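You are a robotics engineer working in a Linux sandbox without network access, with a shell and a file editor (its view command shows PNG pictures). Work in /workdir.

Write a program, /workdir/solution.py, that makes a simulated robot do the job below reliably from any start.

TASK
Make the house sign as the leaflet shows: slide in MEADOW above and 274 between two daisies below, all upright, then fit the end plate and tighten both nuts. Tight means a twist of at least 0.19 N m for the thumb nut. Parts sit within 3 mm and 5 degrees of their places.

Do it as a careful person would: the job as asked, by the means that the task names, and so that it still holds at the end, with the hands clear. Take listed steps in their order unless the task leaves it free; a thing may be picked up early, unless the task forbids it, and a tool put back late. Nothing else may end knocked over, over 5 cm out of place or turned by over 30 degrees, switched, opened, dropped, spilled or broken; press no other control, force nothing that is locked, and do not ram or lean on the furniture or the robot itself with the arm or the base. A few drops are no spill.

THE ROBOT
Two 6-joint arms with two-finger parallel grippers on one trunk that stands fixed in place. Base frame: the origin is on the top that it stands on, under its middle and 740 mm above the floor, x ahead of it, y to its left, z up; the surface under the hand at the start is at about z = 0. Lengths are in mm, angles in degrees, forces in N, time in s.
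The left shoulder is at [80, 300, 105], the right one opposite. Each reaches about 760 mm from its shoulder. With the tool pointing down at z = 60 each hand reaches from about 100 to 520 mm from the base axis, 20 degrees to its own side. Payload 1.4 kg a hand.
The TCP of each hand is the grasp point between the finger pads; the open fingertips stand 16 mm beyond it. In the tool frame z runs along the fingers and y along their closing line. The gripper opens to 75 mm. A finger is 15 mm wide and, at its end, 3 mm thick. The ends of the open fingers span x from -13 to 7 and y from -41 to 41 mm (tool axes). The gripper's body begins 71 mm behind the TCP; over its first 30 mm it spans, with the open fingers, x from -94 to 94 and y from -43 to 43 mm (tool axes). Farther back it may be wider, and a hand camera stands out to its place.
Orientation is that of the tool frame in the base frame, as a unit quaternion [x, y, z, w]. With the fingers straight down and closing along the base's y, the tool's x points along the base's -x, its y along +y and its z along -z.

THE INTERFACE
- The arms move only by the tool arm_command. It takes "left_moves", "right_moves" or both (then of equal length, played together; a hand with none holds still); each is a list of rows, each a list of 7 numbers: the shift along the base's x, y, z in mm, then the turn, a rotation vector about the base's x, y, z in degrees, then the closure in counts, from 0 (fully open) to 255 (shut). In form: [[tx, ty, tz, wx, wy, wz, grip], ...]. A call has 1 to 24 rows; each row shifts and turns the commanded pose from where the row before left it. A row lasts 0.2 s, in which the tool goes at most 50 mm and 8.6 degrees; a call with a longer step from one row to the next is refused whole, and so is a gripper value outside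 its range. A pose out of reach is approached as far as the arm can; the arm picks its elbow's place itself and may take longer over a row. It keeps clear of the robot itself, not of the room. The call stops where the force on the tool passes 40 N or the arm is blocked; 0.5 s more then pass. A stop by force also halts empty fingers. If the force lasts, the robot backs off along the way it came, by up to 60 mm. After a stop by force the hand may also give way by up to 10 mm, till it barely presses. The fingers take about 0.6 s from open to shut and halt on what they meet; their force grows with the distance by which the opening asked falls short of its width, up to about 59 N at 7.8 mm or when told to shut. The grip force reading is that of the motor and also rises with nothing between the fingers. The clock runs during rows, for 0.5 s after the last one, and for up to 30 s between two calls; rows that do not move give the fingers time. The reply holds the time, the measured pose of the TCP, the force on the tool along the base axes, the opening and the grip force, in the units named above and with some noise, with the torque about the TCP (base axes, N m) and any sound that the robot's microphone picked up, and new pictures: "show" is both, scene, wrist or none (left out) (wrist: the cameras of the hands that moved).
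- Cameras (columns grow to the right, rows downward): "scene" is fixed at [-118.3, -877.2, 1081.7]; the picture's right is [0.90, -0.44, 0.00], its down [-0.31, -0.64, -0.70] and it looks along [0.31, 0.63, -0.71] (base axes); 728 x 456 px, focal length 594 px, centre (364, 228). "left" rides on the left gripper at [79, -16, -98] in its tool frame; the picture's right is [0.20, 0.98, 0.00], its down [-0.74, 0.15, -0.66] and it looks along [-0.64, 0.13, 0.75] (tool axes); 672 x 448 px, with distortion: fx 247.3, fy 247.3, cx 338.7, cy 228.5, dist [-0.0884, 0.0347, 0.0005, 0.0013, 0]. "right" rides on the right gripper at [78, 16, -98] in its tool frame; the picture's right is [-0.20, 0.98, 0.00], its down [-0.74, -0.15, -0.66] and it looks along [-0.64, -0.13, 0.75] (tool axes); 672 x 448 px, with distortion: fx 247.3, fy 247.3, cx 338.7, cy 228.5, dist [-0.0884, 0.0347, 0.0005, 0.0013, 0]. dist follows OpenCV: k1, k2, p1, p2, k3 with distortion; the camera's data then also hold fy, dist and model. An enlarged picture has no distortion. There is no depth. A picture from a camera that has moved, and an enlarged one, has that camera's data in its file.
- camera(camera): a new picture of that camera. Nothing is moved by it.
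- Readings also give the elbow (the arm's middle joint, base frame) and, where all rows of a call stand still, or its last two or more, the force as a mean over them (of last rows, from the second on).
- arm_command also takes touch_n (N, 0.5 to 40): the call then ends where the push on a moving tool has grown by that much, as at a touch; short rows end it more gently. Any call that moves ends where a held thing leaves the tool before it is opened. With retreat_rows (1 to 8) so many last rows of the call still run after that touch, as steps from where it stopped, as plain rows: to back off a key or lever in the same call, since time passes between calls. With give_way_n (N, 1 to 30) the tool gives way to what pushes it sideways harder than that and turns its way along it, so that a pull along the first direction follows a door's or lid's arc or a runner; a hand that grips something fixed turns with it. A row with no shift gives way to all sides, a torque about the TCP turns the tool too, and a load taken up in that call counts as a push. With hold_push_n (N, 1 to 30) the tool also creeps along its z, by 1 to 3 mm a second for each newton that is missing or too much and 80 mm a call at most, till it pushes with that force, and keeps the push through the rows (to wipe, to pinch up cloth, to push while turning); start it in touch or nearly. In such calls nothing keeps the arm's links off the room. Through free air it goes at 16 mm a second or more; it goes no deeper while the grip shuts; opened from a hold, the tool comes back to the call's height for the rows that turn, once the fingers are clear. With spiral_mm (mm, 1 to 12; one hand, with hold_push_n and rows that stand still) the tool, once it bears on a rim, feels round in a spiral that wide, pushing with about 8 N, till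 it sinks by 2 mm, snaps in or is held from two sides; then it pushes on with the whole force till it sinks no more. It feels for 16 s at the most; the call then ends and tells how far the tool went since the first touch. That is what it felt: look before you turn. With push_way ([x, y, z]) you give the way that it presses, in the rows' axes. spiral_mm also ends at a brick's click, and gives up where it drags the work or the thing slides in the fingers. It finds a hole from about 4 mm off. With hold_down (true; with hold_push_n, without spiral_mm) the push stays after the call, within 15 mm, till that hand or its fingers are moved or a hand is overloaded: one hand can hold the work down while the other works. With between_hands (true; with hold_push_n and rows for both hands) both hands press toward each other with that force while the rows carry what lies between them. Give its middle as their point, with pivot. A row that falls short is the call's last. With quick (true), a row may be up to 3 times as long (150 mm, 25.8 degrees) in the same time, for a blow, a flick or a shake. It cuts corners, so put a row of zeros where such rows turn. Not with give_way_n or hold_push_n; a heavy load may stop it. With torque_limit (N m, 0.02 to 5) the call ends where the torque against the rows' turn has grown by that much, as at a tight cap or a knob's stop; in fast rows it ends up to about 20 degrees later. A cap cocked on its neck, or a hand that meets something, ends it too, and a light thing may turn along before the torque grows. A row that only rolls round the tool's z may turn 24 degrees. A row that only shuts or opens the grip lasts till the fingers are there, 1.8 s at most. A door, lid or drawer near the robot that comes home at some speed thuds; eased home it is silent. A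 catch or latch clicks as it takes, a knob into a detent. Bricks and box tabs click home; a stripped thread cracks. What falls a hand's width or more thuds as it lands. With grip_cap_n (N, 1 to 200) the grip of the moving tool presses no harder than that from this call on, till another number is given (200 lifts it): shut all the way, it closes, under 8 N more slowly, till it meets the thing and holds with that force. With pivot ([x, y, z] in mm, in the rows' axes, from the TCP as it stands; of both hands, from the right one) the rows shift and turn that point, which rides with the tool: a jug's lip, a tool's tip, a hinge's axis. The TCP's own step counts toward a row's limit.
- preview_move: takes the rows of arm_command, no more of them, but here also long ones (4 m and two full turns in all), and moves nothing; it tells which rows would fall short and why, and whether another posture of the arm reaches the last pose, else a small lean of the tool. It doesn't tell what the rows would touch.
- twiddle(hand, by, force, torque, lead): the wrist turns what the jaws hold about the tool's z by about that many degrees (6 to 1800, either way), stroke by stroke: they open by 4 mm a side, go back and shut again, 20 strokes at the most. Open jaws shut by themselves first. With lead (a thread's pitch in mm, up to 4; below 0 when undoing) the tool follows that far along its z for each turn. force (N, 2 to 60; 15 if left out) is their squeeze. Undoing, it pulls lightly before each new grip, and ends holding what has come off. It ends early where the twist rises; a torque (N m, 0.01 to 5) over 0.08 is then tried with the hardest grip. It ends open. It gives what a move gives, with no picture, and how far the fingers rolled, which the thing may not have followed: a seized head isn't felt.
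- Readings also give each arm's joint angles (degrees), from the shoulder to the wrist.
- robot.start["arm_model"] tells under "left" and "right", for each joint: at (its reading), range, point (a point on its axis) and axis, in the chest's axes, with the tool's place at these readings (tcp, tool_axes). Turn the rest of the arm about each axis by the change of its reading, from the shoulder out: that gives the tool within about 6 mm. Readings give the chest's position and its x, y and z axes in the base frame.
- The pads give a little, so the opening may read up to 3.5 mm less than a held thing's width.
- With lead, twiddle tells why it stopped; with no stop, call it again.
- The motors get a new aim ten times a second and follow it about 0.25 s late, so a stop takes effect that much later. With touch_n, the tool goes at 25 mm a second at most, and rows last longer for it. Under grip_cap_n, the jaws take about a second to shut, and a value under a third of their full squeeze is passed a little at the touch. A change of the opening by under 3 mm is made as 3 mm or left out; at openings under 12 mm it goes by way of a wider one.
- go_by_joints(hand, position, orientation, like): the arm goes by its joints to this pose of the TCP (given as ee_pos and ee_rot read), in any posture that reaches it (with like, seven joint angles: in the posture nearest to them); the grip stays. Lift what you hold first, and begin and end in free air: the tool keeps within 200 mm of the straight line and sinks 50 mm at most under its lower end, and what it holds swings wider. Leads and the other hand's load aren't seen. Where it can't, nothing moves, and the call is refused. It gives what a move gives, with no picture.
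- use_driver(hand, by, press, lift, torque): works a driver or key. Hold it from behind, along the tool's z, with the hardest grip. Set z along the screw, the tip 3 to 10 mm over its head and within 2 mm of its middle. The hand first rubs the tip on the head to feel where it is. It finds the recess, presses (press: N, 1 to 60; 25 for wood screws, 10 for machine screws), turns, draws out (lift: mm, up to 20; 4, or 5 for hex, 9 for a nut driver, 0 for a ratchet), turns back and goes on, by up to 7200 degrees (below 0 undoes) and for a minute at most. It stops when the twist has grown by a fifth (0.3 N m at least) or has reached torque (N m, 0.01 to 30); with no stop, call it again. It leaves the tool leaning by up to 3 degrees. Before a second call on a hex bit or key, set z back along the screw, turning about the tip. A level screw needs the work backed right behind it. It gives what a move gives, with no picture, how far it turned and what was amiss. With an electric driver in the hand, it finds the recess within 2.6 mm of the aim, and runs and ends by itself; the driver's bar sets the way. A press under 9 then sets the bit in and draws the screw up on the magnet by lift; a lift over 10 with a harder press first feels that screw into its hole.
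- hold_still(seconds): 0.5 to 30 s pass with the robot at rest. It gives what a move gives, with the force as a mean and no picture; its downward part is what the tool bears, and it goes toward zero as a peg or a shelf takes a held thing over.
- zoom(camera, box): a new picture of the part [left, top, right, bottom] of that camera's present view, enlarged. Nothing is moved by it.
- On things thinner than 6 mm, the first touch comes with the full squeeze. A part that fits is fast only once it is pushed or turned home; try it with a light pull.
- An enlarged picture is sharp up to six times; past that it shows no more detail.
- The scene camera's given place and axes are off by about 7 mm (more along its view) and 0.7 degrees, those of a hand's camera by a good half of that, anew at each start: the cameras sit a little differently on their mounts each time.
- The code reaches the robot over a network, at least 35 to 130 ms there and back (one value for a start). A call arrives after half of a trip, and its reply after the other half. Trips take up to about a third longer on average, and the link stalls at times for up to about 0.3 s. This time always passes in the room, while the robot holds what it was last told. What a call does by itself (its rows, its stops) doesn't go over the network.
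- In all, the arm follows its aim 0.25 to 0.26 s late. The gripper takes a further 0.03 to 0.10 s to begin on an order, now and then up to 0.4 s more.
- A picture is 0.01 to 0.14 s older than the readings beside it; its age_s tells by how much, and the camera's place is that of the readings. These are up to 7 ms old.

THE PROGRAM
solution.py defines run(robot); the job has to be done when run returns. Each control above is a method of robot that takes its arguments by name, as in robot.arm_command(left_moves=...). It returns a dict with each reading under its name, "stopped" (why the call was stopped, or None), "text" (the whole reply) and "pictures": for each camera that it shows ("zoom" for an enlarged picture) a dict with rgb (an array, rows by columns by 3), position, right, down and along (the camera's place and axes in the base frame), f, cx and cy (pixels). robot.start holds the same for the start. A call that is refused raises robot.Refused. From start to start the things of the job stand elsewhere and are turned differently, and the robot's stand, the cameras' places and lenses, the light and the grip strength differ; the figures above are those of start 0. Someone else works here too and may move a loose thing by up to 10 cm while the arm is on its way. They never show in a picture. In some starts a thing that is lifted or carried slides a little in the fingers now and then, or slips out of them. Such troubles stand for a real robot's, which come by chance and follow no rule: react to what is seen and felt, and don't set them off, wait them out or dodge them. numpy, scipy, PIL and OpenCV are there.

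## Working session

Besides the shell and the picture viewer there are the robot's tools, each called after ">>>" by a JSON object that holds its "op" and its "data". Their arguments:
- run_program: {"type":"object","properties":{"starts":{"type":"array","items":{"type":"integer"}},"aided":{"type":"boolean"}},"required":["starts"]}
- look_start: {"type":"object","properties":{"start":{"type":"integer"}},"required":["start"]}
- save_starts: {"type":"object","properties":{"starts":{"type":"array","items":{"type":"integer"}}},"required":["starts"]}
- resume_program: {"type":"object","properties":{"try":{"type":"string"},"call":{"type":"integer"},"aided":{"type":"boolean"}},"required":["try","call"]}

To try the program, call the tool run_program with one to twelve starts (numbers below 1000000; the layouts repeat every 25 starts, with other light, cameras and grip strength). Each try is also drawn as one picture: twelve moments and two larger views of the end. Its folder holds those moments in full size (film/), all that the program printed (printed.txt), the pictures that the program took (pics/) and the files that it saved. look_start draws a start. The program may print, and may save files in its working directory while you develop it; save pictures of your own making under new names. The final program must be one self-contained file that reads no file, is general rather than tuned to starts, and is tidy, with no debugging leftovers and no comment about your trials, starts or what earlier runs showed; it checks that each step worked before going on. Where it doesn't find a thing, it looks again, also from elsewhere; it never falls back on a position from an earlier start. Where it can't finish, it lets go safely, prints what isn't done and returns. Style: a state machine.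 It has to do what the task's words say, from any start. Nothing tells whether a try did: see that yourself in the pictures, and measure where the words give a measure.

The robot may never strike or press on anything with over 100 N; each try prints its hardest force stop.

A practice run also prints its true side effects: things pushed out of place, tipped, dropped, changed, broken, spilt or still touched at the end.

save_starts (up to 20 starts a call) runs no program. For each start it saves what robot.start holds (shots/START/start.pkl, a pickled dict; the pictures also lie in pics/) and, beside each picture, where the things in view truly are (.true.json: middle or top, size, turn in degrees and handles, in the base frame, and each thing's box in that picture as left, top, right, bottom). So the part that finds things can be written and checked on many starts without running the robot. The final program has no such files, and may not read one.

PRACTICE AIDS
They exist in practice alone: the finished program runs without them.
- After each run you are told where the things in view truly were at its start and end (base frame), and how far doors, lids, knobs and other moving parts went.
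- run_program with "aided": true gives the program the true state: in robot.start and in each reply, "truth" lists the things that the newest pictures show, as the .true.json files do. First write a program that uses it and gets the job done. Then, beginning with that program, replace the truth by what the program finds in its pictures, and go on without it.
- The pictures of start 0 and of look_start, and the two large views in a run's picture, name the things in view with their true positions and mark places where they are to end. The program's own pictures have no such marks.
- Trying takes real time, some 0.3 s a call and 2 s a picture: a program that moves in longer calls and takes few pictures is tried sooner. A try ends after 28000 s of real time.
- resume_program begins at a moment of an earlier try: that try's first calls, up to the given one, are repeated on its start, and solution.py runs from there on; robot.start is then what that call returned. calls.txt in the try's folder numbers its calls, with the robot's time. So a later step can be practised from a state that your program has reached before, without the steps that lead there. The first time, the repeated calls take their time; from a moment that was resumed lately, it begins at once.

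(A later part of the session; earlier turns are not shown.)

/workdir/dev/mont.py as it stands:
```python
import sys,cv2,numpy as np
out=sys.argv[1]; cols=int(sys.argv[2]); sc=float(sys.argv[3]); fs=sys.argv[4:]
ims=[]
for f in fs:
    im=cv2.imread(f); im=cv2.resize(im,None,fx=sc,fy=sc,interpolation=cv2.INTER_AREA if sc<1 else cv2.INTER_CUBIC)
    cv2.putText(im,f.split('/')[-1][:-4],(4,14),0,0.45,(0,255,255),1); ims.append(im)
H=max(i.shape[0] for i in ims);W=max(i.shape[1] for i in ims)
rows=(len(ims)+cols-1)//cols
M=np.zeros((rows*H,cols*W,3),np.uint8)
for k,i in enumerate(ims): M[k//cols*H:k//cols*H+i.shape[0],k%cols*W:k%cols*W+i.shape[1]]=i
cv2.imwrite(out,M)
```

```bash
cd /workdir; sed -n 1,330p src/i_job.py
```

```text
# ---------------------------------------------------------------- the job

INWARD_VIEWS = ((-12, 0), (-25, -90), (-50, 0), (-70, 90))
OUTWARD_VIEWS = ((25, 90), (55, 0), (70, -90))
SCENE_BOXES = ([0, 0, 400, 250], [328, 0, 728, 250], [0, 206, 400, 456], [328, 206, 728, 456])
PUSH_TO, SWAY = 87.0, np.array([1.5, 3, 3, 1.5, 0, -2, -4, -4, -4, -2.5, -1, -1])
FREE, STIFF, TIGHT = range(3)
STIFF_TWIST, TIGHT_TWIST, FULL_TWIST = 0.25, 0.27, 0.35
PATIENCE = 20


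class Job(Worker):
    """The state machine. Each state is a method that returns the next state; a Setback leads to `recover`."""

    def __init__(self, robot):
        super().__init__(robot)
        self.visits, self.trouble = collections.Counter(), None
        self.mark = self.target = self.pull = None
        self.empty_places, self.dragged_from, self.pushed, self.turned, self.feel = [], {}, False, 0, FREE

    def run(self, state):
        while state:
            self.visits[state.__name__] += 1
            if self.visits[state.__name__] > PATIENCE and state != self.choose:
                state = self.give_up
            try:
                note("--", state.__name__, self.steps and self.step.label)
                state = state()
            except (Setback, self.robot.Refused) as trouble:
                note("SETBACK", trouble)
                self.trouble, state = trouble, self.recover

    # -- finding

    def survey(self):
        """Calibrate the cameras and the arms, and find all the parts and the room around them."""
        world, parks = self.world, self.planner.parks
        for arm in world.arms:
            self.go(arm, parks.setdefault(arm, lookout(arm, arm.side * arm.q[0])))
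        wide, close = [world.look()], [world.look(box=part) for part in SCENE_BOXES]
        for arm in world.arms:
            whole, parts = self.scan(arm, INWARD_VIEWS)
            world.find_mount(arm, whole, parts)
            wide, close = wide + whole, close + parts
        world.take_in_tiles(close)
        world.draw_map(wide + close, ("frame",))
        for arm in world.arms:
            azimuths = [azimuth for azimuth in range(-10, 51, 10) if self.clear_air(arm, lookout(arm, azimuth))]
            parks[arm] = lookout(arm, max(azimuths)) if azimuths else parks[arm]
            whole, parts = self.scan(arm, OUTWARD_VIEWS)
            world.take_in_tiles(parts)
            wide, close = wide + whole, close + parts
        world.draw_map(wide + close, ("frame", "plate", "nut"))
        note("marks", *[f"{m.label}:{len(m.sightings)}" for m in world.marks], [float(parks[a][0]) for a in world.arms])
        return self.choose

    def choose(self):
        """Decide how the present step goes on."""
        if not self.steps:
            return self.finish
        if not self.world.all(self.world.frame_label):
            return self.overview
        if self.stage == HELD:
            return self.carry
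        if self.stage == LAID:
            return {"plate": self.check_plate, "nut": self.check_nut}.get(self.step.label, self.check_tile)
        plans = [(*self.planner.choose_grip(self.step, mark), mark) for mark in self.world.all(self.step.label)]
        if not plans:
            return self.search
        self.grip, effort, self.mark = min(plans, key=lambda plan: plan[1])
        note("grip", self.grip.arm.name, self.grip.width, self.grip.lean, effort, self.mark.pose[:3, 3])
        may_drag = not isinstance(self.mark, Perch) and self.visits["drag"] < 3 or not np.isfinite(effort)
        self.grip, self.pull = may_drag and self.planner.choose_drag(self.mark) or (self.grip, None)
        if self.pull is None and not np.isfinite(effort):
            self.world.miss(self.mark)
            raise Setback(f"{self.step} is out of reach")
        return self.approach

    def search(self):
        """Look for the frame or the step's thing: first where it was last, then all over the table."""
        world = self.world
        label = self.step.label if world.all(world.frame_label) else world.frame_label
        if label in self.dragged_from:
            world.marks.append(Mark(label, self.dragged_from.pop(label)))
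            return self.choose
        near = world.last_seen.get(label, np.mean([mark.pose for mark in world.marks] or [shift(300)], 0))
        for arm, tool, place in self.planner.vantages(near[:2, 3]):
            self.travel(arm, tool, OPEN)
            for fit in world.look_around(arm, label, place):
                if self.take_in(fit):
                    self.empty_places += [fit.pose] * (fit.label != label)
                    return {"standing nut": self.topple, "upturned nut": self.tip_up}.get(fit.label, self.choose)
        self.trouble = f"the {label} is not found" if label == world.frame_label else f"{self.step} is not found"
        return self.give_up

    def overview(self):
        """Look for the frame from high up, as at the start."""
        world = self.world
        for arm, park in self.planner.parks.items():
            self.go(arm, park)
        views = [world.look(box=part) for part in SCENE_BOXES]
        for arm, bearings in itertools.product(world.arms, (INWARD_VIEWS, OUTWARD_VIEWS)):
            views += itertools.chain(*self.scan(arm, bearings))
        world.take_in_others(views, [world.frame_label])
        note("overview", *[mark.pose[:3, 3] for mark in world.all(world.frame_label)])
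        return self.choose if world.all(world.frame_label) else self.search

    def take_in(self, fit):
        """Note where a thing has been found; False if it is a part of the sign, or has twice been a mistake."""
        if fit.label == self.world.frame_label:
            self.world.record(fit, 20)
            return True
        local, upright = inv(self.world.frame.pose) @ fit.pose, fit.label == self.step.label
        if upright and self.step.on_track(local):
            self.stage, self.rest = LAID, local
            return True
        fixed = inside(self.world.frame, fit.pose, 0) and (local[0, 3] < -CHANNEL_END or local[2, 3] < FLOOR - 5)
        if (fixed or any(step.label == self.step.label and step.on_track(local) for step in self.done)
                or sum(apart(fit.pose, T) < 12 for T in self.empty_places) > 1):
            return False
        self.target = fit.pose
        if upright:
            self.world.record_close(fit)
        return True

    # -- fetching

    def approach(self):
        """Hover over the thing and see that it is still there."""
        mark, spread = self.mark, ASKEW if isinstance(self.mark, Perch) else NEAR
        above = hover(mark.pose) if self.pull is None else shift(*self.pull[0]) @ mark.pose
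        self.travel(self.arm, above @ self.grip.hold, self.grip.gap)
        view = self.close_up(mark.pose, 30)
        fits = [fit_known(view, mark.label, mark.pose, spread)]
        if not fits[0] or fits[0].share < 0.9:
            fits += find(view, mark.label, mark.pose[:2, 3], SHAPES[mark.label].half.max() + 45, spread, mark.pose[2, 3])
        note("measure", view, fits)
        fit = min((fit for fit in fits if fit and fit.label == mark.label),
                  key=lambda fit: apart(fit.pose, mark.pose) - 20 * fit.share, default=None)
        if not fit or not mark.matches(fit.pose, 20) or self.under_lips(fit.pose).min() > 12:
            self.world.miss(mark)
            if fit and self.take_in(fit):
                return self.choose
            self.empty_places.append(mark.pose)
            raise Blocked(f"{self.step} is not seen where it was")
        self.target = fit.pose if spread is ASKEW else levelled(fit.pose)
        self.target = self.target @ turn(2, yaw_of(mark.pose) - yaw_of(mark.facing(fit.pose)))
        note("at", untwist(inv(mark.pose) @ self.target))
        mark.add(fit)
        self.world.calibrate(1)
        return self.grasp if self.pull is None else self.drag

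    def drag(self):
        """Press a fingertip on the thing and draw it toward the arm; the farther out, the more the arm gives."""
        arm, tool = self.arm, self.target @ self.grip.hold
        press = 28 if 180 - tilt_of(tool) > np.mean(SLICK_LEANS) else np.clip(apart(tool, shift(*arm.base)) / 40, 10, 15)
        arm.settle(shift(*self.pull[0] / 5) @ tool, within=2)
        path = arm.solve(shift(*(self.pull[1:] - press * Z).T) @ tool)
        path = path[~np.isnan(path[:, 0])]
        arm.follow(np.vstack([arm.straight(tool, pace=5), path[:1], path[:1]]), free=False)
        touched = arm.tool()
        note("pressed", self.pull[-1], *arm.miss(tool), arm.reply[arm.name + "_wrist_force"], 180 - tilt_of(tool))
        arm.follow(path, free=False)
        note("dragged", *arm.miss(shift(*self.pull[-1]) @ tool), arm.reply[arm.name + "_wrist_force"])
        self.planner.shunned.append(self.aim)
        self.world.retire(self.mark)
        self.dragged_from[self.mark.label] = self.target
        self.world.marks.append(Mark(self.mark.label, shift(*arm.miss(touched)[0]) @ self.target))
        self.rise(arm)
        return self.choose

    def tip_up(self):
        """Take a nut that lies upside down with the hand leaning one way, and stand it on its rim leaning the other way."""
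        place, lower_rim = levelled(self.target), shift(z=-2.5)
        self.grip, tipped = self.planner.tipping(lower_rim @ place)
        self.lose(place)
        self.travel(self.arm, hover(place) @ self.grip.hold, self.grip.gap)
        view = self.close_up(place, 30)
        fit = fit_nut(view, inv(view.camera) @ place, NEAR, SHAPES["upturned nut"])
        note("upturned", view, [fit], untwist(inv(place) @ fit.pose), self.arm.name, tipped[:3, 3])
        if fit.share < 0.75:
            raise Blocked(f"{self.step} is not seen where it was")
        self.take_hold(lower_rim @ shift(*(fit.pose - place)[:3, 3]) @ place @ self.grip.hold)
        self.rise(self.arm)
        self.travel(self.arm, shift(z=TRAVEL) @ tipped)
        self.lower(tipped, pace=4)
        self.release(LOOSE)
        self.lose(tipped)
        return self.search

    def topple(self):
        """Push over a nut that stands on its rim, so that it falls on its boss."""
        arm, before, after = self.planner.toppling(self.target)
        self.lose(self.target @ shift(18))
        self.travel(arm, shift(z=TRAVEL - NUT_HEIGHT) @ before, 0)
        arm.settle(shift(z=12) @ before, within=1.5)
        arm.settle(before, within=1.5, tries=2)
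        arm.follow(arm.straight(after, pace=3), free=False)
        self.rise(arm)
        return self.search

    def grasp(self):
        """Take the thing up, drawing it from under the lips first if it has got there."""
        self.take_hold(self.target @ self.grip.hold)
        self.world.retire(self.mark)
        self.dragged_from.pop(self.mark.label, None)
        arm, back = self.arm, self.under_lips(self.target).max() + 4
        if back > 0:
            arm.follow(arm.straight(shift(*back * self.world.frame.pose[:3, 0]) @ arm.tool(), pace=3), free=False)
        self.rise(arm)
        return self.carry

    def carry(self):
        """Take the held thing over the frame, or over a place for a new grip."""
        self.grip.fits_frame &= self.grip.tries < 3
        in_frame, self.target = self.planner.choose_place(self.step, self.grip)
        note("to", in_frame, self.target[:3, 3], yaw_of(self.target))
        self.travel(self.arm, hover(self.world.frame.pose @ self.target if in_frame else self.target) @ self.grip.hold)
        if not self.grip.holds():
            raise Setback(f"{self.step} has slipped")
        if not in_frame:
            return self.put_down
        return {"plate": self.lay_plate, "nut": self.set_nut}.get(self.step.label, self.lay_tile)

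    def put_down(self):
        """Put the thing on the table, to take it up with a better grip."""
        grip, measured = self.grip, self.measure_hold()
        if self.lower(shift(z=max(-1, -grip.tips())) @ self.target @ grip.hold, pace=6) > 7 and measured:
            self.world.room.bare &= ~footprint(self.target, 40)
            raise Setback("the place on the table is taken")
        self.world.marks.append(Mark(grip.label, self.arm.tool() @ inv(grip.hold)))
        self.release(LOOSE)
        return self.choose

    def take_again(self):
        """The thing lies badly in the frame and has to be taken up once more."""
        self.world.marks.append(Perch(self.step.label, self.seen @ self.rest))
        self.stage = LOOSE
        return self.choose

    # -- tiles

    def lay_tile(self):
        """Lay the tile in front of its channel, and work it from side to side so that it drops between the low rails."""
        arm = self.arm
        self.line_up()
        place = self.seen @ self.target
        arm.settle(shift(z=7) @ place @ self.grip.hold)
        if self.lower(shift(z=-1.5) @ place @ self.grip.hold, pace=3) > 7.5:
            raise Setback("something lies in front of the channel")
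        aside = np.sign((inv(self.seen) @ arm.tool() @ arm.mount)[1, 3] - self.target[1, 3]) * SWAY
        path = arm.solve(place @ shift(0, aside, -2) @ self.grip.hold)
        arm.follow(np.vstack([arm.q, path[~np.isnan(path[:, 0])]]), free=False)
        note("swayed", arm.miss(place @ self.grip.hold)[0] @ place[:3, :3], arm.reply[arm.name + "_wrist_force"])
        self.rest, self.pushed = self.target, False
        self.release(LAID)
        return self.check_tile

    def check_tile(self):
        """See whether the tile is far enough in its channel, or else lies so that it can be slid in."""
        step, half = self.step, WIDTHS[self.step.label] / 2
        ends = shift((PUSH_TO, self.rest[0, 3] + half + 7), step.laid[1, 3], FLOOR)
        self.inspect(IN_CHANNEL if self.rest[0, 3] - half < CHANNEL_END - 8 else ASKEW, *ends)
        x, y = self.rest[:2, 3]
        if x + half < CHANNEL_END + (0.6 if step.last else -6):
            return self.advance
        on_rail = abs((y - step.laid[1, 3]) / 3.5 + untwist(self.rest)[3] / 12) > 0.75
        askew = on_rail or tilt_of(self.rest) > 8 or abs(yaw_of(self.rest)) > 6
        if x - half > CHANNEL_END - 7 and (askew or self.pushed):
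            return self.take_again
        return self.slide_tile

    def slide_tile(self):
        """Push the tile, and those before it, along the channel with the shut fingertips."""
        arm, y, half = self.arm, self.step.laid[1, 3], WIDTHS[self.step.label] / 2

        def behind(rear, lift=0):
            return self.seen @ shift(rear, y, FLOOR + lift) @ self.grip.hold
        rear = self.rest[0, 3] + half
        arm.follow(arm.straight(behind(rear + 7, 30)))
        arm.settle(behind(rear + 7, 10), within=1.5)
        if self.lower(behind(rear + 7), pace=5) > 4:
            raise Blocked("the fingers do not get behind the tile")
        end, sink, self.pushed = PUSH_TO - min(3 * (self.visits["slide_tile"] - 1), 6), 0, True
        for stop in np.linspace(rear, end, int((rear - end) / 16) + 2):
            arm.follow(arm.straight(behind(stop, -sink), pace=6), free=False)
            lag, _, height = arm.miss(behind(stop))[0] @ self.seen[:3, :3]
            note("push", stop, self.seen[:3, :3].T @ arm.miss(behind(stop))[0], arm.reply[arm.name + "_wrist_force"], sink)
            reached, sink = stop + lag, np.clip(sink + height - 0.5, 0, 4)
            self.rest = shift(min(rear, reached + 4) - half, y, FLOOR)
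            if lag > 12:
                break
        arm.follow(arm.straight(behind(reached + 8, 1), pace=6), free=False)
        self.rise(arm)
        return self.check_tile

    # -- the end plate

    def lay_plate(self):
        """Lower the end plate over both studs, drawn back against them so that it passes the ends of the lips."""
        self.line_up()
        self.thread_on(shift(z=STUD_TOP - RAIL_TOP) @ self.seen @ self.target)
        for off_lips in (2, 4.5):
            tool = self.seen @ shift(off_lips) @ self.target @ self.grip.hold
            self.arm.follow(self.arm.straight(shift(z=LIP_TOP + 4 - RAIL_TOP) @ tool, pace=3), free=False)
            height = self.lower(shift(z=-2) @ tool, pace=3)
            if height < 5:
                break
        if height > 8.5:
            raise Setback("the end plate does not go down on the studs")
        self.rest = self.target
        self.release(LAID, by=14)
        return self.check_plate

    def check_plate(self):
        """See whether the plate lies flat on the rails."""
        self.inspect(ON_STUDS)
        offset = self.rest[:3, 3] - self.step.laid[:3, 3]
        if tilt_of(self.rest) > 2.5 or length(offset[:2]) > 2.8 or offset[2] > 3:
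            return self.take_again
        self.world.close_frame()
        return self.advance

    # -- nuts

    def set_nut(self):
        """Slide the nut onto the tip of its stud."""
        view = self.line_up().without([apply(self.arm.tool() @ inv(self.grip.hold), SHAPES["nut"].hull(1.2))])
```

```bash
cd /workdir; sed -n 340,460p runs/059_start519/calls.txt | awk '{printf "%s %s %s; ", $1,$2,substr($4,1,5)}'; echo; cat dev/tail.py; cat dev/cp.py; cat dev/st.py
```

```text
340 505.5 zoom; 341 505.7 zoom; 342 525.0 arm_c; 343 526.0 arm_c; 344 526.2 zoom; 345 527.9 arm_c; 346 529.6 arm_c; 347 535.0 arm_c; 348 537.1 arm_c; 349 538.7 arm_c; 350 544.7 arm_c; 351 546.2 arm_c; 352 547.3 arm_c; 353 547.4 zoom; 354 565.3 arm_c; 355 565.4 zoom; 356 567.2 arm_c; 357 568.8 arm_c; 358 574.3 arm_c; 359 576.3 arm_c; 360 578.0 arm_c; 361 581.3 arm_c; 362 582.5 arm_c; 363 582.7 zoom; 364 605.3 arm_c; 365 606.4 arm_c; 366 606.6 zoom; 367 608.3 arm_c; 368 610.0 arm_c; 369 615.5 arm_c; 370 617.5 arm_c; 371 619.2 arm_c; 372 624.8 arm_c; 373 625.7 arm_c; 374 626.9 arm_c; 375 627.1 zoom; 376 634.0 arm_c; 377 635.0 arm_c; 378 635.2 zoom; 379 636.9 arm_c; 380 638.1 arm_c; 381 639.0 arm_c; 382 640.6 arm_c; 383 642.3 arm_c; 384 644.6 go_by; 385 644.8 zoom; 386 646.4 arm_c; 387 647.6 arm_c; 388 649.3 arm_c; 389 650.9 arm_c; 390 652.6 arm_c; 391 654.6 go_by; 392 654.8 zoom; 393 656.4 arm_c; 394 657.5 arm_c; 395 659.1 arm_c; 396 661.9 go_by; 397 662.1 zoom; 398 663.5 arm_c; 399 664.7 arm_c; 400 666.4 arm_c; 401 668.1 arm_c; 402 670.2 go_by; 403 670.4 zoom; 404 671.8 arm_c; 405 673.0 arm_c; 406 674.7 arm_c; 407 677.4 go_by; 408 677.7 zoom; 409 679.1 arm_c; 410 680.4 arm_c; 411 682.0 arm_c; 412 683.7 arm_c; 413 686.2 go_by; 414 686.4 zoom; 415 687.8 arm_c; 416 689.0 arm_c; 417 690.7 arm_c; 418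 693.2 go_by; 419 693.3 zoom; 420 694.8 arm_c; 421 696.0 arm_c; 422 697.7 arm_c; 423 700.2 go_by; 424 700.4 zoom; 425 701.8 arm_c; 426 703.0 arm_c; 427 704.7 arm_c; 428 707.7 go_by; 429 707.9 zoom; 430 709.3 arm_c; 431 710.6 arm_c; 432 712.3 arm_c; 433 713.9 arm_c; 434 716.4 go_by; 435 716.5 zoom; 436 717.9 arm_c; 437 719.1 arm_c; 438 720.8 arm_c; 439 722.9 go_by; 440 723.0 zoom; 441 724.4 arm_c; 442 725.6 arm_c; 443 727.3 arm_c; 444 730.0 go_by; 445 730.1 zoom; 446 731.6 arm_c; 447 732.6 arm_c; 448 734.3 arm_c; 449 737.1 go_by; 450 737.2 zoom; 451 738.6 arm_c; 452 739.9 arm_c; 453 741.5 arm_c; 454 744.4 arm_c; 455 746.1 arm_c; 456 747.0 go_by; 457 749.7 arm_c; 458 750.6 arm_c; 
import sys,os,time; sys.path.insert(0,'/workdir/dev')
from harness import Tap
_log=[None,None,0]
def note(*words):
    out=[]
    for i,w in enumerate(words):
        if isinstance(w,View):
            im=cv2.resize(w.rgb[:,:,::-1],None,fx=1.5,fy=1.5,interpolation=cv2.INTER_CUBIC)
            for f in words[i+1]:
                if f and f.detail:
                    for p,g in zip(w.pixels(apply(f.in_camera,f.detail[0][:,:3])),f.detail[2]): cv2.circle(im,tuple(int(x) for x in ((p+.5)*1.5-.5)*8),7,(0,255,0) if g else (0,0,255),-1,cv2.LINE_AA,3)
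            _log[2]+=1; name=f'v{_log[2]:03d}_{words[0]}.jpg'; os.makedirs('dbg',exist_ok=True); cv2.imwrite('dbg/'+name,im); out.append(name[:4])
        elif isinstance(w,list) and all(isinstance(f,Fit) or f is None for f in w): out+=[f'{f.share:.2f}/{f.count}' if f else 'None' for f in w]
        elif isinstance(w,(float,np.floating)): out.append(f'{w:.2f}')
        else: out.append(str(w))
    if words[0]=='--': out.append(f'#{_log[1].count} {time.time()-_t0:.0f}s')
    print(*out,file=_log[0],flush=True)
_t0=time.time()
import pickle,json
class _P(pickle.Pickler):
    def persistent_id(s,o): return 'robot' if o is _log[1] else ('cls',o.__name__) if isinstance(o,type) and globals().get(o.__name__) is o and o.__module__==Job.__module__ else None
class _U(pickle.Unpickler):
    def persistent_load(s,p): return _log[1] if p=='robot' else globals()[p[1]]
_advance=Job.advance
def _save(self):
    for a in self.world.arms: a.reply={k:v for k,v in a.reply.items() if k!='pictures'}
    with open(f'state_{_log[1].count}.pkl','wb') as f: _P(f).dump(self)
def advance(self):
    r=_advance(self)
    if len(self.steps) in DEV.get('forget',{}).get(os.path.basename(os.getcwd()).split('start')[-1],()): self.world.miss(self.world.frame)
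    if len(self.steps)<=3 or DEV.get('all'): _save(self)
    return r
Job.advance=advance
_survey=Job.survey
def survey(self):
    r=_survey(self); _save(self); note('rss',resource.getrusage(resource.RUSAGE_SELF).ru_maxrss//1024)
    return None if DEV.get('survey') else r
import resource
_dm=World.draw_map
def draw_map(self,views,labels):
    _dm(self,views,labels)
    if len(labels)>1 and type(_log[1]).__name__=='Tap':
        out=dict(views=[dict(pic=dict(rgb=v.rgb,f=v.focal[0],fy=v.focal[1],cx=v.centre[0]+.5,cy=v.centre[1]+.5,dist=v.distortion),free=np.packbits(v.free),camera=v.camera,scene=v.eye is self.scene) for v in views],
                 marks=[(k.label,k.pose) for k in self.marks],counts=[len(k.sightings) for k in self.marks],errors=[a.error for a in self.arms],mounts=[a.mount for a in self.arms],start=dict(_log[1].start))
        pickle.dump(out,open('/workdir/tmp/room/'+os.path.basename(os.getcwd())+'.pkl','wb'))
World.draw_map=draw_map
Job.survey=survey
DEV=json.load(open('/workdir/dev/cfg.json'))
def run(robot):
    np.set_printoptions(precision=1,suppress=True,linewidth=160); cv2.setNumThreads(1)
    _log[0]=open('log.txt','w'); _log[1]=robot=robot if type(robot).__name__=='Replay' else Tap(robot)
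    if DEV.get('state'):
        job=_U(open('/workdir/runs/'+DEV['state'],'rb')).load(); robot.count=int(DEV['state'].split('_')[-1][:-4])
        experiment(job) if "experiment" in globals() else job.run(job.choose)
    else:
        job=Job(robot); job.run(job.survey)
"""cp.py RUN LIMIT CALL... : replay a run with its own solution; checkpoints at choose() on these calls; dump fit/find inputs"""
import sys,os,pickle,json; sys.path.insert(0,'/workdir/dev')
import numpy as np, harness, types
run=sys.argv[1]; d=f'/tmp/rp_{run}'; os.makedirs(d,exist_ok=True); os.chdir(d)
m=types.ModuleType('rp'); sys.modules['rp']=m; exec(open(f'/workdir/runs/{run}/solution.py').read(),m.__dict__)
m.DEV={'state':os.environ['STATE']} if 'STATE' in os.environ else {}; save=m._save; m._save=lambda s:None; m.note=lambda *a:None; out=[]; R=harness.Replay(run)
if 'STATE' in os.environ: R.calls=[None]*int(os.environ['STATE'].split('_')[-1][:-4])+R.calls
LIMIT=int(sys.argv[2]); AT=[int(a) for a in sys.argv[3:]]
def wrap(name):
    f=getattr(m,name)
    def g(view,*a,**k):
        r=f(view,*a,**k); caller=sys._getframe(1).f_code.co_name
        if caller in ('measure_frame','set_nut','inspect','measure_hold','approach','look_around'):
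            out.append(dict(fn=name,caller=caller,call=R.count,pic=dict(rgb=view.rgb,f=view.focal[0],cx=view.centre[0]+.5,cy=view.centre[1]+.5),free=np.packbits(view.free),camera=view.camera,args=a,kw=k,res=None if name=='find' else r and (r.in_camera,r.share,r.count)))
        if R.count>LIMIT: raise SystemExit('limit')
        return r
    setattr(m,name,g)
for n in ('fit_slab','fit_stud','fit_known','fit_held','find'): wrap(n)
tio=m.World.take_in_others
def take_in_others(self,views,labels):
    if self.room and len(labels)==1:
        pickle.dump(dict(views=[dict(pic=dict(rgb=v.rgb,f=v.focal[0],fy=v.focal[1],cx=v.centre[0]+.5,cy=v.centre[1]+.5,dist=v.distortion),free=np.packbits(v.free),camera=v.camera) for v in views],bare=self.plain_wood,covered=self.covered(3)),open(f'/workdir/tmp/overview_{run}.pkl','wb'))
    return tio(self,views,labels)
m.World.take_in_others=take_in_others
ch=m.Job.choose
def choose(self):
    if R.count in AT: save(self)
    return ch(self)
m.Job.choose=choose
try: m.run(R)
except SystemExit as e: print(e)
pickle.dump(out,open(f'/workdir/tmp/reg/{run}.pkl','wb')); print(run,len(out),os.listdir(d))
import sys,pickle; sys.path.insert(0,'/workdir/dev')
import sol
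from sol import *
np.set_printoptions(precision=1,suppress=True,linewidth=200)
class _U(pickle.Unpickler):
    def persistent_load(s,p): return None if p=='robot' else getattr(sol,p[1])
def state(name): return _U(open('/workdir/runs/'+name,'rb')).load()
```

```bash
cd /workdir; sed -n 330,460p src/i_job.py; cat dev/harness.py; cat dev/chk.sh; cat build.py; cat dev/ed.py
```

```text
        view = self.line_up().without([apply(self.arm.tool() @ inv(self.grip.hold), SHAPES["nut"].hull(1.2))])
        foot = self.seen @ shift(z=-STUD_TOP) @ self.target
        stud = fit_stud(view, inv(view.camera) @ foot)
        note("stud", view, [stud], stud and (inv(self.seen) @ stud.pose)[:3, 3])
        if not stud and self.visits["set_nut"] < 3:
            raise Blocked("the stud is not seen")
        self.thread_on((stud.pose if stud else foot) @ shift(z=STUD_TOP))
        self.rest, self.turned, self.feel = shift(z=-6) @ self.target, 0, FREE
        self.release(LAID, by=12)
        return self.check_nut

    def check_nut(self):
        """See that the nut sits on its stud, and once it feels tight, that it is down on the plate."""
        self.inspect(ON_STUD)
        offset = self.rest[:3, 3] - self.step.final[:3, 3]
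        if length(offset[:2]) > 7:
            return self.take_again
        if self.feel == TIGHT and (offset[2] < 3.5 or self.turned > 1800):
            return self.advance
        return self.turn_nut if self.feel == FREE else self.tighten_nut

    def around_nut(self):
        """Bring the open fingers around the nut; the arc of tool poses for turning it, and the index of this one."""
        arm = self.arm
        arc = self.planner.arc(arm, self.seen @ shift(*self.rest[:2, 3]))
        note("arc", len(arc) * ARC_STEP, arm.name, len(arc) and 180 - tilt_of(arc[0]))
        if len(arc) < 6:
            raise Blocked("there is no room to turn the nut")
        late, beyond = np.arange(len(arc)) - max(len(arc) - 9, 0), np.isnan(arm.solve(shift(z=28) @ arc)[:, 0])
        at = (np.abs(wrap(yaw_of(arc) - yaw_of(arm.tool()))) + 100 * late.clip(0) + 2000 * beyond).argmin()
        self.travel(arm, shift(z=28) @ arc[at], NUT_GAP)
        arm.settle(shift(z=20) @ arc[at], within=1.5)
        if self.lower(arc[at], pace=6) > 4:
            raise Blocked("the fingers do not get around the nut")
        return arc, at

    def leave_nut(self, feel):
        self.feel, self.rest = feel, self.step.final
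        self.arm.set_gap(NUT_GAP)
        self.rise(self.arm)
        return self.check_nut

    def turn_nut(self):
        """Run the nut down stroke by stroke, until the twist stops the hand."""
        arm, (arc, at), turned = self.arm, self.around_nut(), self.turned
        pressed, back = arm.solve(shift(z=-min(2 + turned // 2500, 5)) @ arc), arm.solve(arc)
        with contextlib.suppress(Resisted):
            while self.turned < turned + 2800:
                self.aim = arm, arc[0]
                arm.set_gap(NUT_GAP)
                arm.follow(back[:at + 1:2][::-1], free=False, quick=True)
                self.pinch()
                self.aim, at = (arm, arc[-1]), len(arc) - 1
                arm.follow(pressed[::-2][::-1][1:], free=False, quick=True, torque_limit=STIFF_TWIST)
                self.turned += at * ARC_STEP
                note("stroke", self.turned, arm.miss(arc[at])[0], arm.reply[arm.name + "_moment"], arm.reply[arm.name + "_wrist_force"], arm.gap)
        self.turned += np.abs(back - arm.q).max(1).argmin() * ARC_STEP
        if turned + 200 < self.turned < 2800:
            self.visits.clear()
        return self.leave_nut(STIFF)

    def tighten_nut(self):
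        """Turn on in small steps and read the twist; the fingers bite hardest once on every facet of the rim."""
        arm, (arc, at), hardest = self.arm, self.around_nut(), 0
        axis = shift(*(self.seen @ self.rest)[:3, 3])
        self.pinch()
        for angle in np.arange(3, min(46, (len(arc) - 1 - at) * ARC_STEP + 1), 3):
            arm.follow(arm.solve(axis @ turn(2, [-angle]) @ inv(axis) @ arc[at]), free=False)
            hardest = max(hardest, arm.reply[arm.name + "_moment"][2])
            note("twist", angle, arm.reply[arm.name + "_moment"], wrap(yaw_of(arm.tool()) - yaw_of(arc[at])) + angle, arm.gap)
            if hardest >= FULL_TWIST:
                break
        return self.leave_nut(TIGHT if hardest >= TIGHT_TWIST else FREE)

    # -- going on, and ending

    def advance(self):
        """The step is done."""
        self.done.append(self.steps.pop(0))
        self.stage, self.empty_places, self.turned, self.feel = LOOSE, [], 0, FREE
        self.visits.clear()
        return self.choose

    def recover(self):
        """See whether the hand still has its thing, shun a pose that did not work, and back off upward."""
        if self.stage == HELD:
            self.arm.set_gap(0)
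            if not self.grip.holds():
                self.lose(self.arm.tool())
                self.aim = None
        if isinstance(self.trouble, Blocked) and self.aim:
            self.planner.shunned.append(self.aim)
        self.aim = None
        for arm in self.world.arms:
            if not len(self.load(arm)) and 5 < arm.gap < OPEN - 2:
                arm.set_gap(min(arm.gap + 10, OPEN))
            self.rise(arm)
        return self.choose if self.world.room else self.survey

    def give_up(self):
        """Put what is held back where it was taken from, and tell what is not done."""
        attempt = contextlib.suppress(Setback, self.robot.Refused)
        if self.stage == HELD:
            with attempt:
                self.rise(self.arm)
                self.travel(self.arm, hover(self.mark.pose) @ self.grip.hold)
            with attempt:
                tool = self.arm.tool()
                self.lower(shift(z=-apply(tool, self.load(self.arm))[:, 2].min()) @ tool, pace=6)
            with attempt:
                self.release(LOOSE)
        print(f"Stopped, since {self.trouble or 'a step keeps failing'}. Not in place:", ", ".join(map(str, self.steps)))
        return self.finish

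    def finish(self):
        """Take both hands clear."""
        for arm, park in self.planner.parks.items():
            with contextlib.suppress(Setback, self.robot.Refused):
                if arm.gap > 5:
                    arm.set_gap(min(arm.gap + 10, OPEN))
                self.rise(arm)
                self.go(arm, park)
        if not self.steps:
            print("The sign is assembled and both nuts are tight.")


def run(robot):
    job = Job(robot)
    job.run(job.survey)
"""development only: logs all calls and replies"""
import pickle, time, traceback, numpy as np
class Tap:
    def __init__(s, robot):
        s._r=robot; s.start=robot.start; s.Refused=robot.Refused; s.f=open('tap.pkl','wb'); s.count=0
        pickle.dump(dict(robot.start),s.f); s.txt=open('tap.txt','w'); s.truth=robot.start.get('truth')
    def __getattr__(s,name):
        def call(**kw):
            t=time.time()
            try: r=getattr(s._r,name)(**kw)
            except s._r.Refused as e:
                pickle.dump((name,kw,('refused',str(e))),s.f); s.txt.write(f'{s.count} {name} REFUSED {e}\n'); s.count+=1; raise
            s.count+=1; pickle.dump((name,kw,dict(r)),s.f); s.f.flush()
            if r.get('truth'): s.truth=r['truth']
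            k={a:(b if 'moves' not in a else len(b)) for a,b in kw.items()}
            extra=[l for l in r['text'].split('\n') if not l.startswith(('left_','right_','chest','time_s'))]
            s.txt.write(f"{s.count} {name} {k} t={r.get('time_s')} real={time.time()-t:.1f} stop={r.get('stopped')} {' | '.join(extra)[:400]}\n"); s.txt.flush()
            return r
        return call
def load(run):
    f=open(f'/workdir/runs/{run}/tap.pkl','rb'); start=pickle.load(f); calls=[]
    while True:
        try: calls.append(pickle.load(f))
        except (EOFError,pickle.UnpicklingError): return start,calls
class Refused(Exception): pass
class Replay:
    """feeds the logged replies back in order"""
    Refused=Refused
    def __init__(s,run): s.start,s.calls=load(run); s.count=0; s.truth=s.start.get('truth')
    def __getattr__(s,name):
        def call(**kw):
            if s.count>=len(s.calls): raise SystemExit('end of log')
            n,k,r=s.calls[s.count]; s.count+=1
            if n!=name: raise SystemExit(f'diverged at {s.count}: {name} vs {n}')
            if isinstance(r,tuple): raise Refused(r[1])
            if r.get('truth'): s.truth=r['truth']
            return r
        return call
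for d in /workdir/runs/$1_start*; do echo == $(basename $d) $(grep -c take_again $d/log.txt) again; grep -n "SETBACK\|overview\|^dragged" $d/log.txt | cut -c1-140; awk '/^twist/{gsub(/[\[\],]/,"");if($5>m)m=$5} /^-- advance nut/{printf "twist %s; ",m;m=0} END{print ""}' $d/log.txt; done
"""build.py [extra.py]  -> solution.py from src/*.py (+ a development tail)"""
import glob,sys,re
text=''.join(open(f).read() for f in sorted(glob.glob('/workdir/src/*.py')))
open('/workdir/dev/sol.py','w').write(text+'\n\ndef note(*words):\n    pass\n')
if not sys.argv[1:]:
    text=''.join(l for l in text.splitlines(True) if not l.lstrip().startswith('note(') and not l.rstrip().endswith('# dev'))
if sys.argv[1:]!=['lib']: open('/workdir/solution.py','w').write(text+''.join('\n\n'+open(f).read() for f in sys.argv[1:]))
def sub(f,a,b):
    f='/workdir/src/'+[n for n in __import__('os').listdir('/workdir/src') if n.startswith(f)][0]
    s=open(f).read(); assert s.count(a)==1,(f,a,s.count(a)); open(f,'w').write(s.replace(a,b))
def between(f,a,b,new):
    f='/workdir/src/'+[n for n in __import__('os').listdir('/workdir/src') if n.startswith(f)][0]
    s=open(f).read(); assert s.count(a)==1,(f,a,s.count(a)); i=s.index(a); j=s.index(b,i); open(f,'w').write(s[:i]+new+s[j:])
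```

```bash
cd /workdir; python dev/mont.py tmp/f519.png 4 0.5 $(ls runs/059_start519/pics/*.png | tail -22 | awk 'NR%2==1' | head -12); ls runs/059_start519/pics/*.png | tail -22 | awk 'NR%2==1' | xargs -n1 basename | tr '\n' ' '
```

```text
376_zoom.png 381_zoom.png 393_zoom.png 405_zoom.png 417_zoom.png 432_zoom.png 443_zoom.png 455_zoom.png 465_zoom.png 477_zoom.png 487_zoom.png 
```

View /workdir/tmp/f519.png

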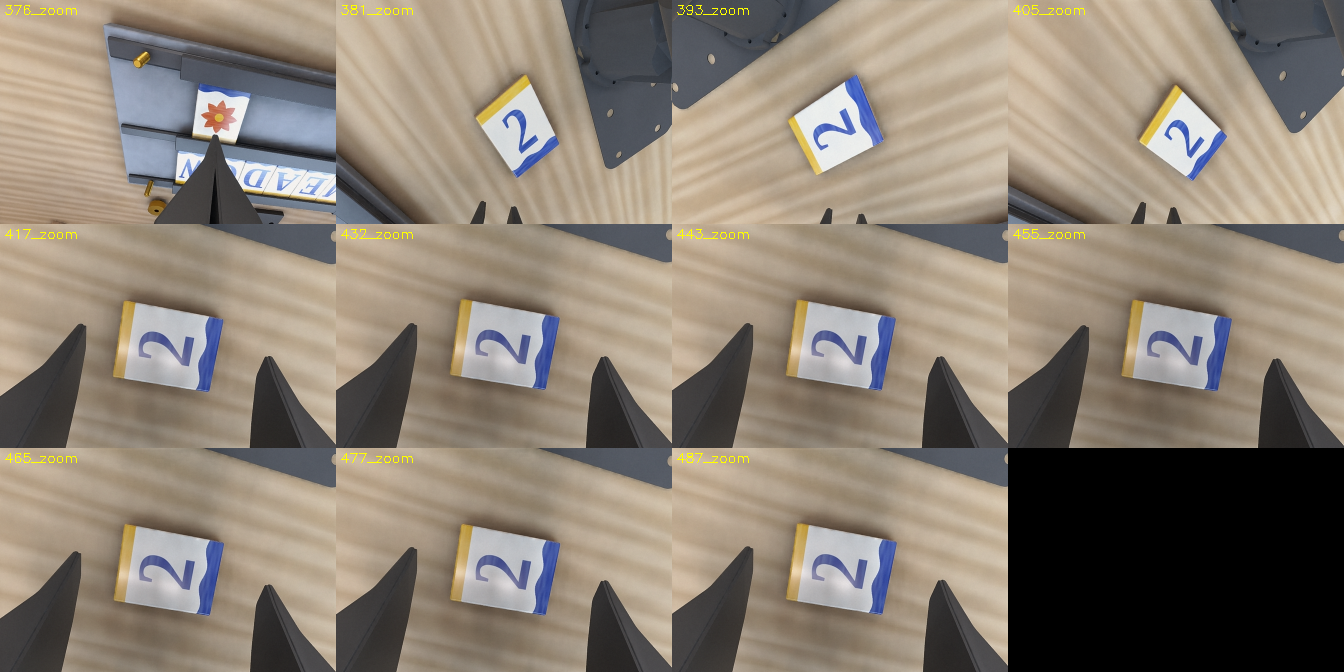

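```bash
cd /workdir; for d in runs/*_start*; do s=${d##*start}; if [ $((s%25)) = 19 ] && [ -f $d/log.txt ]; then echo == $d; awk '/-- choose 2/{p=1} /-- choose 7/{p=0} p' $d/log.txt | cut -c1-170 | head -40; fi; done; echo '{"all":true}' > dev/cfg.json; python build.py dev/tail.py
```

```text
== runs/010_start19
== runs/033_start19
-- choose 2 #334 480s
grip left 55.00 -30 inf [147.8 320.4   0. ]
drag left 0.79 169.47 20.00 120.00
-- approach 2 #334 481s
measure v055 1.00/131
at [-0.  -1.4 -1.1  0.   0.   0.1]
-- drag 2 #336 483s
pressed [ 59. -11.  -0.] [ 0.  -0.3  2.5] 0.59 [3.5, 1.5, 15.5] 20.00
dragged [-20.6  -1.    2.7] 5.50 [-4.0, 0.7, 4.4]
-- choose 2 #340 487s
grip left 42.00 -15 3.72 [186.  310.2   0. ]
-- approach 2 #340 487s
measure v056 1.00/142
at [ 3.1 -0.8 -0.9  0.   0.   0.2]
-- grasp 2 #344 491s
lowered [0.2 0.2 1.5] 0.22 [-1.3, -2.0, 5.1]
gap 40.80 42.00
-- carry 2 #348 495s
to True [130.9 -33.2  14.4] 0.00
-- lay_tile 2 #349 498s
hold v057 1.00/92 [ 0.4 -0.3 -0.9  0.7 -0.  -0.1]
frame v058 0.95/430 [-1.1 -0.4  0.6 -0.2 -0.   0.2]
lowered [-0.5 -0.2  0.6] 0.21 [0.4, -0.2, 0.3]
swayed [ 0.1  0.8 -1.3] [0.9, -0.6, -0.1]
-- check_tile 2 #356 506s
frame v059 0.98/410 [ 0.6 -0.4  1.3  0.1 -0.2 -0. ]
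inspect v060 0.96/109 [130.  -31.5  12.   -0.8   0.4   0.3] left 0
-- slide_tile 2 #359 508s
lowered [-0.9  0.1 -0.7] 0.21 [-0.8, -0.3, 0.1]
push 151.04 [-0.6  0.1 -0.2] [0.4, -1.6, -0.4] 0
push 138.23 [ 1.  -0.6  0.7] [1.0, -1.9, 0.4] 0.00
push 125.42 [1.3 0.7 0.9] [-0.5, -0.2, 0.6] 0.23
push 112.61 [1.7 0.1 0.6] [0.5, -2.3, 0.8] 0.58
push 99.81 [ 1.4 -0.3  0.5] [1.8, -1.1, 0.3] 0.71
push 87.00 [2.3 0.  0.7] [1.3, -1.4, -0.3] 0.69
-- check_tile 2 #370 518s
frame v061 0.98/466 [-1.6 -0.5  1.   0.  -0.1  0.1]
inspect v062 0.80/59 [ 72.1 -32.6  14.1  -0.   -0.1  -0.5] left 0
-- advance 2 #373 520s
== runs/047_start144
-- choose 2 #330 519s
grip left 55.00 -30 inf [150.9 318.4   0. ]
touch left 0 0.64 165.60 18.14 120.00 [-8.5  2.9] 49.24
touch left 75.00 2.69 153.37 23.90 119.94 [-7.7  4.6] 41.05
touch right 0 1.13 87.95 30.76 81.69 [1.  8.9] 46.06
touch right 75.00 3.33 95.58 40.44 84.99 [-0.2  9. ] 38.01
-- approach 2 #330 535s
measure v052 1.00/142
at [ 0.4 -2.4 -1.9  0.   0.  -0.1]
-- drag 2 #332 542s
pressed [ 58.1 -14.9  -0. ] [ 3.3 -0.2  2.4] 0.32 [3.8, 0.4, 13.5] 18.14
dragged [-12.   -0.2  -4.3] 3.13 [-1.4, 1.5, 3.7]
-- choose 2 #336 547s
grip left 42.00 -15 0.95 [193.1 305.8   0. ]
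-- approach 2 #336 547s
measure v053 None 0.99/121
-- choose 2 #340 552s
grip left 42.00 -30 13.50 [171.8 311.4   0. ]
touch left 0 0.49 -155.00 13.69 -120.00 [-8.4 -3.2] 53.31
touch left 75.00 2.52 146.85 19.11 120.00 [-7.2  5.4] 48.08
touch right 0 1.11 80.09 30.49 69.07 [2.2 8.8] 46.16
touch right 75.00 3.24 83.90 38.24 71.11 [1.6 8.9] 39.66
-- approach 2 #340 571s
measure v054 0.99/140
at [ 0.1  0.6 -1.4  0.   0.   0. ]
-- drag 2 #342 580s
pressed [36.3 16.9 -0. ] [3.2 1.3 1.7] 0.55 [2.8, 0.4, 13.6] 13.69
dragged [-24.1  -8.    1.3] 6.51 [-2.3, -1.2, 5.8]
-- choose 2 #346 585s
grip left 42.00 -30 5.47 [180.7 318.4   0. ]
-- approach 2 #346 586s
measure v055 1.00/142
at [ 2.3  2.2 -1.3  0.   0.  -0.5]
-- grasp 2 #350 591s
lowered [ 0.1 -0.1  1.7] 0.30 [-0.3, 1.8, 5.4]
gap 40.90 42.00
-- carry 2 #354 595s
to False [175. 525.   0.] -120.00
-- put_down 2 #355 600s
hold v056 1.00/93 [-0.5 -0.6 -1.9 -3.4  0.2 -0. ]
```

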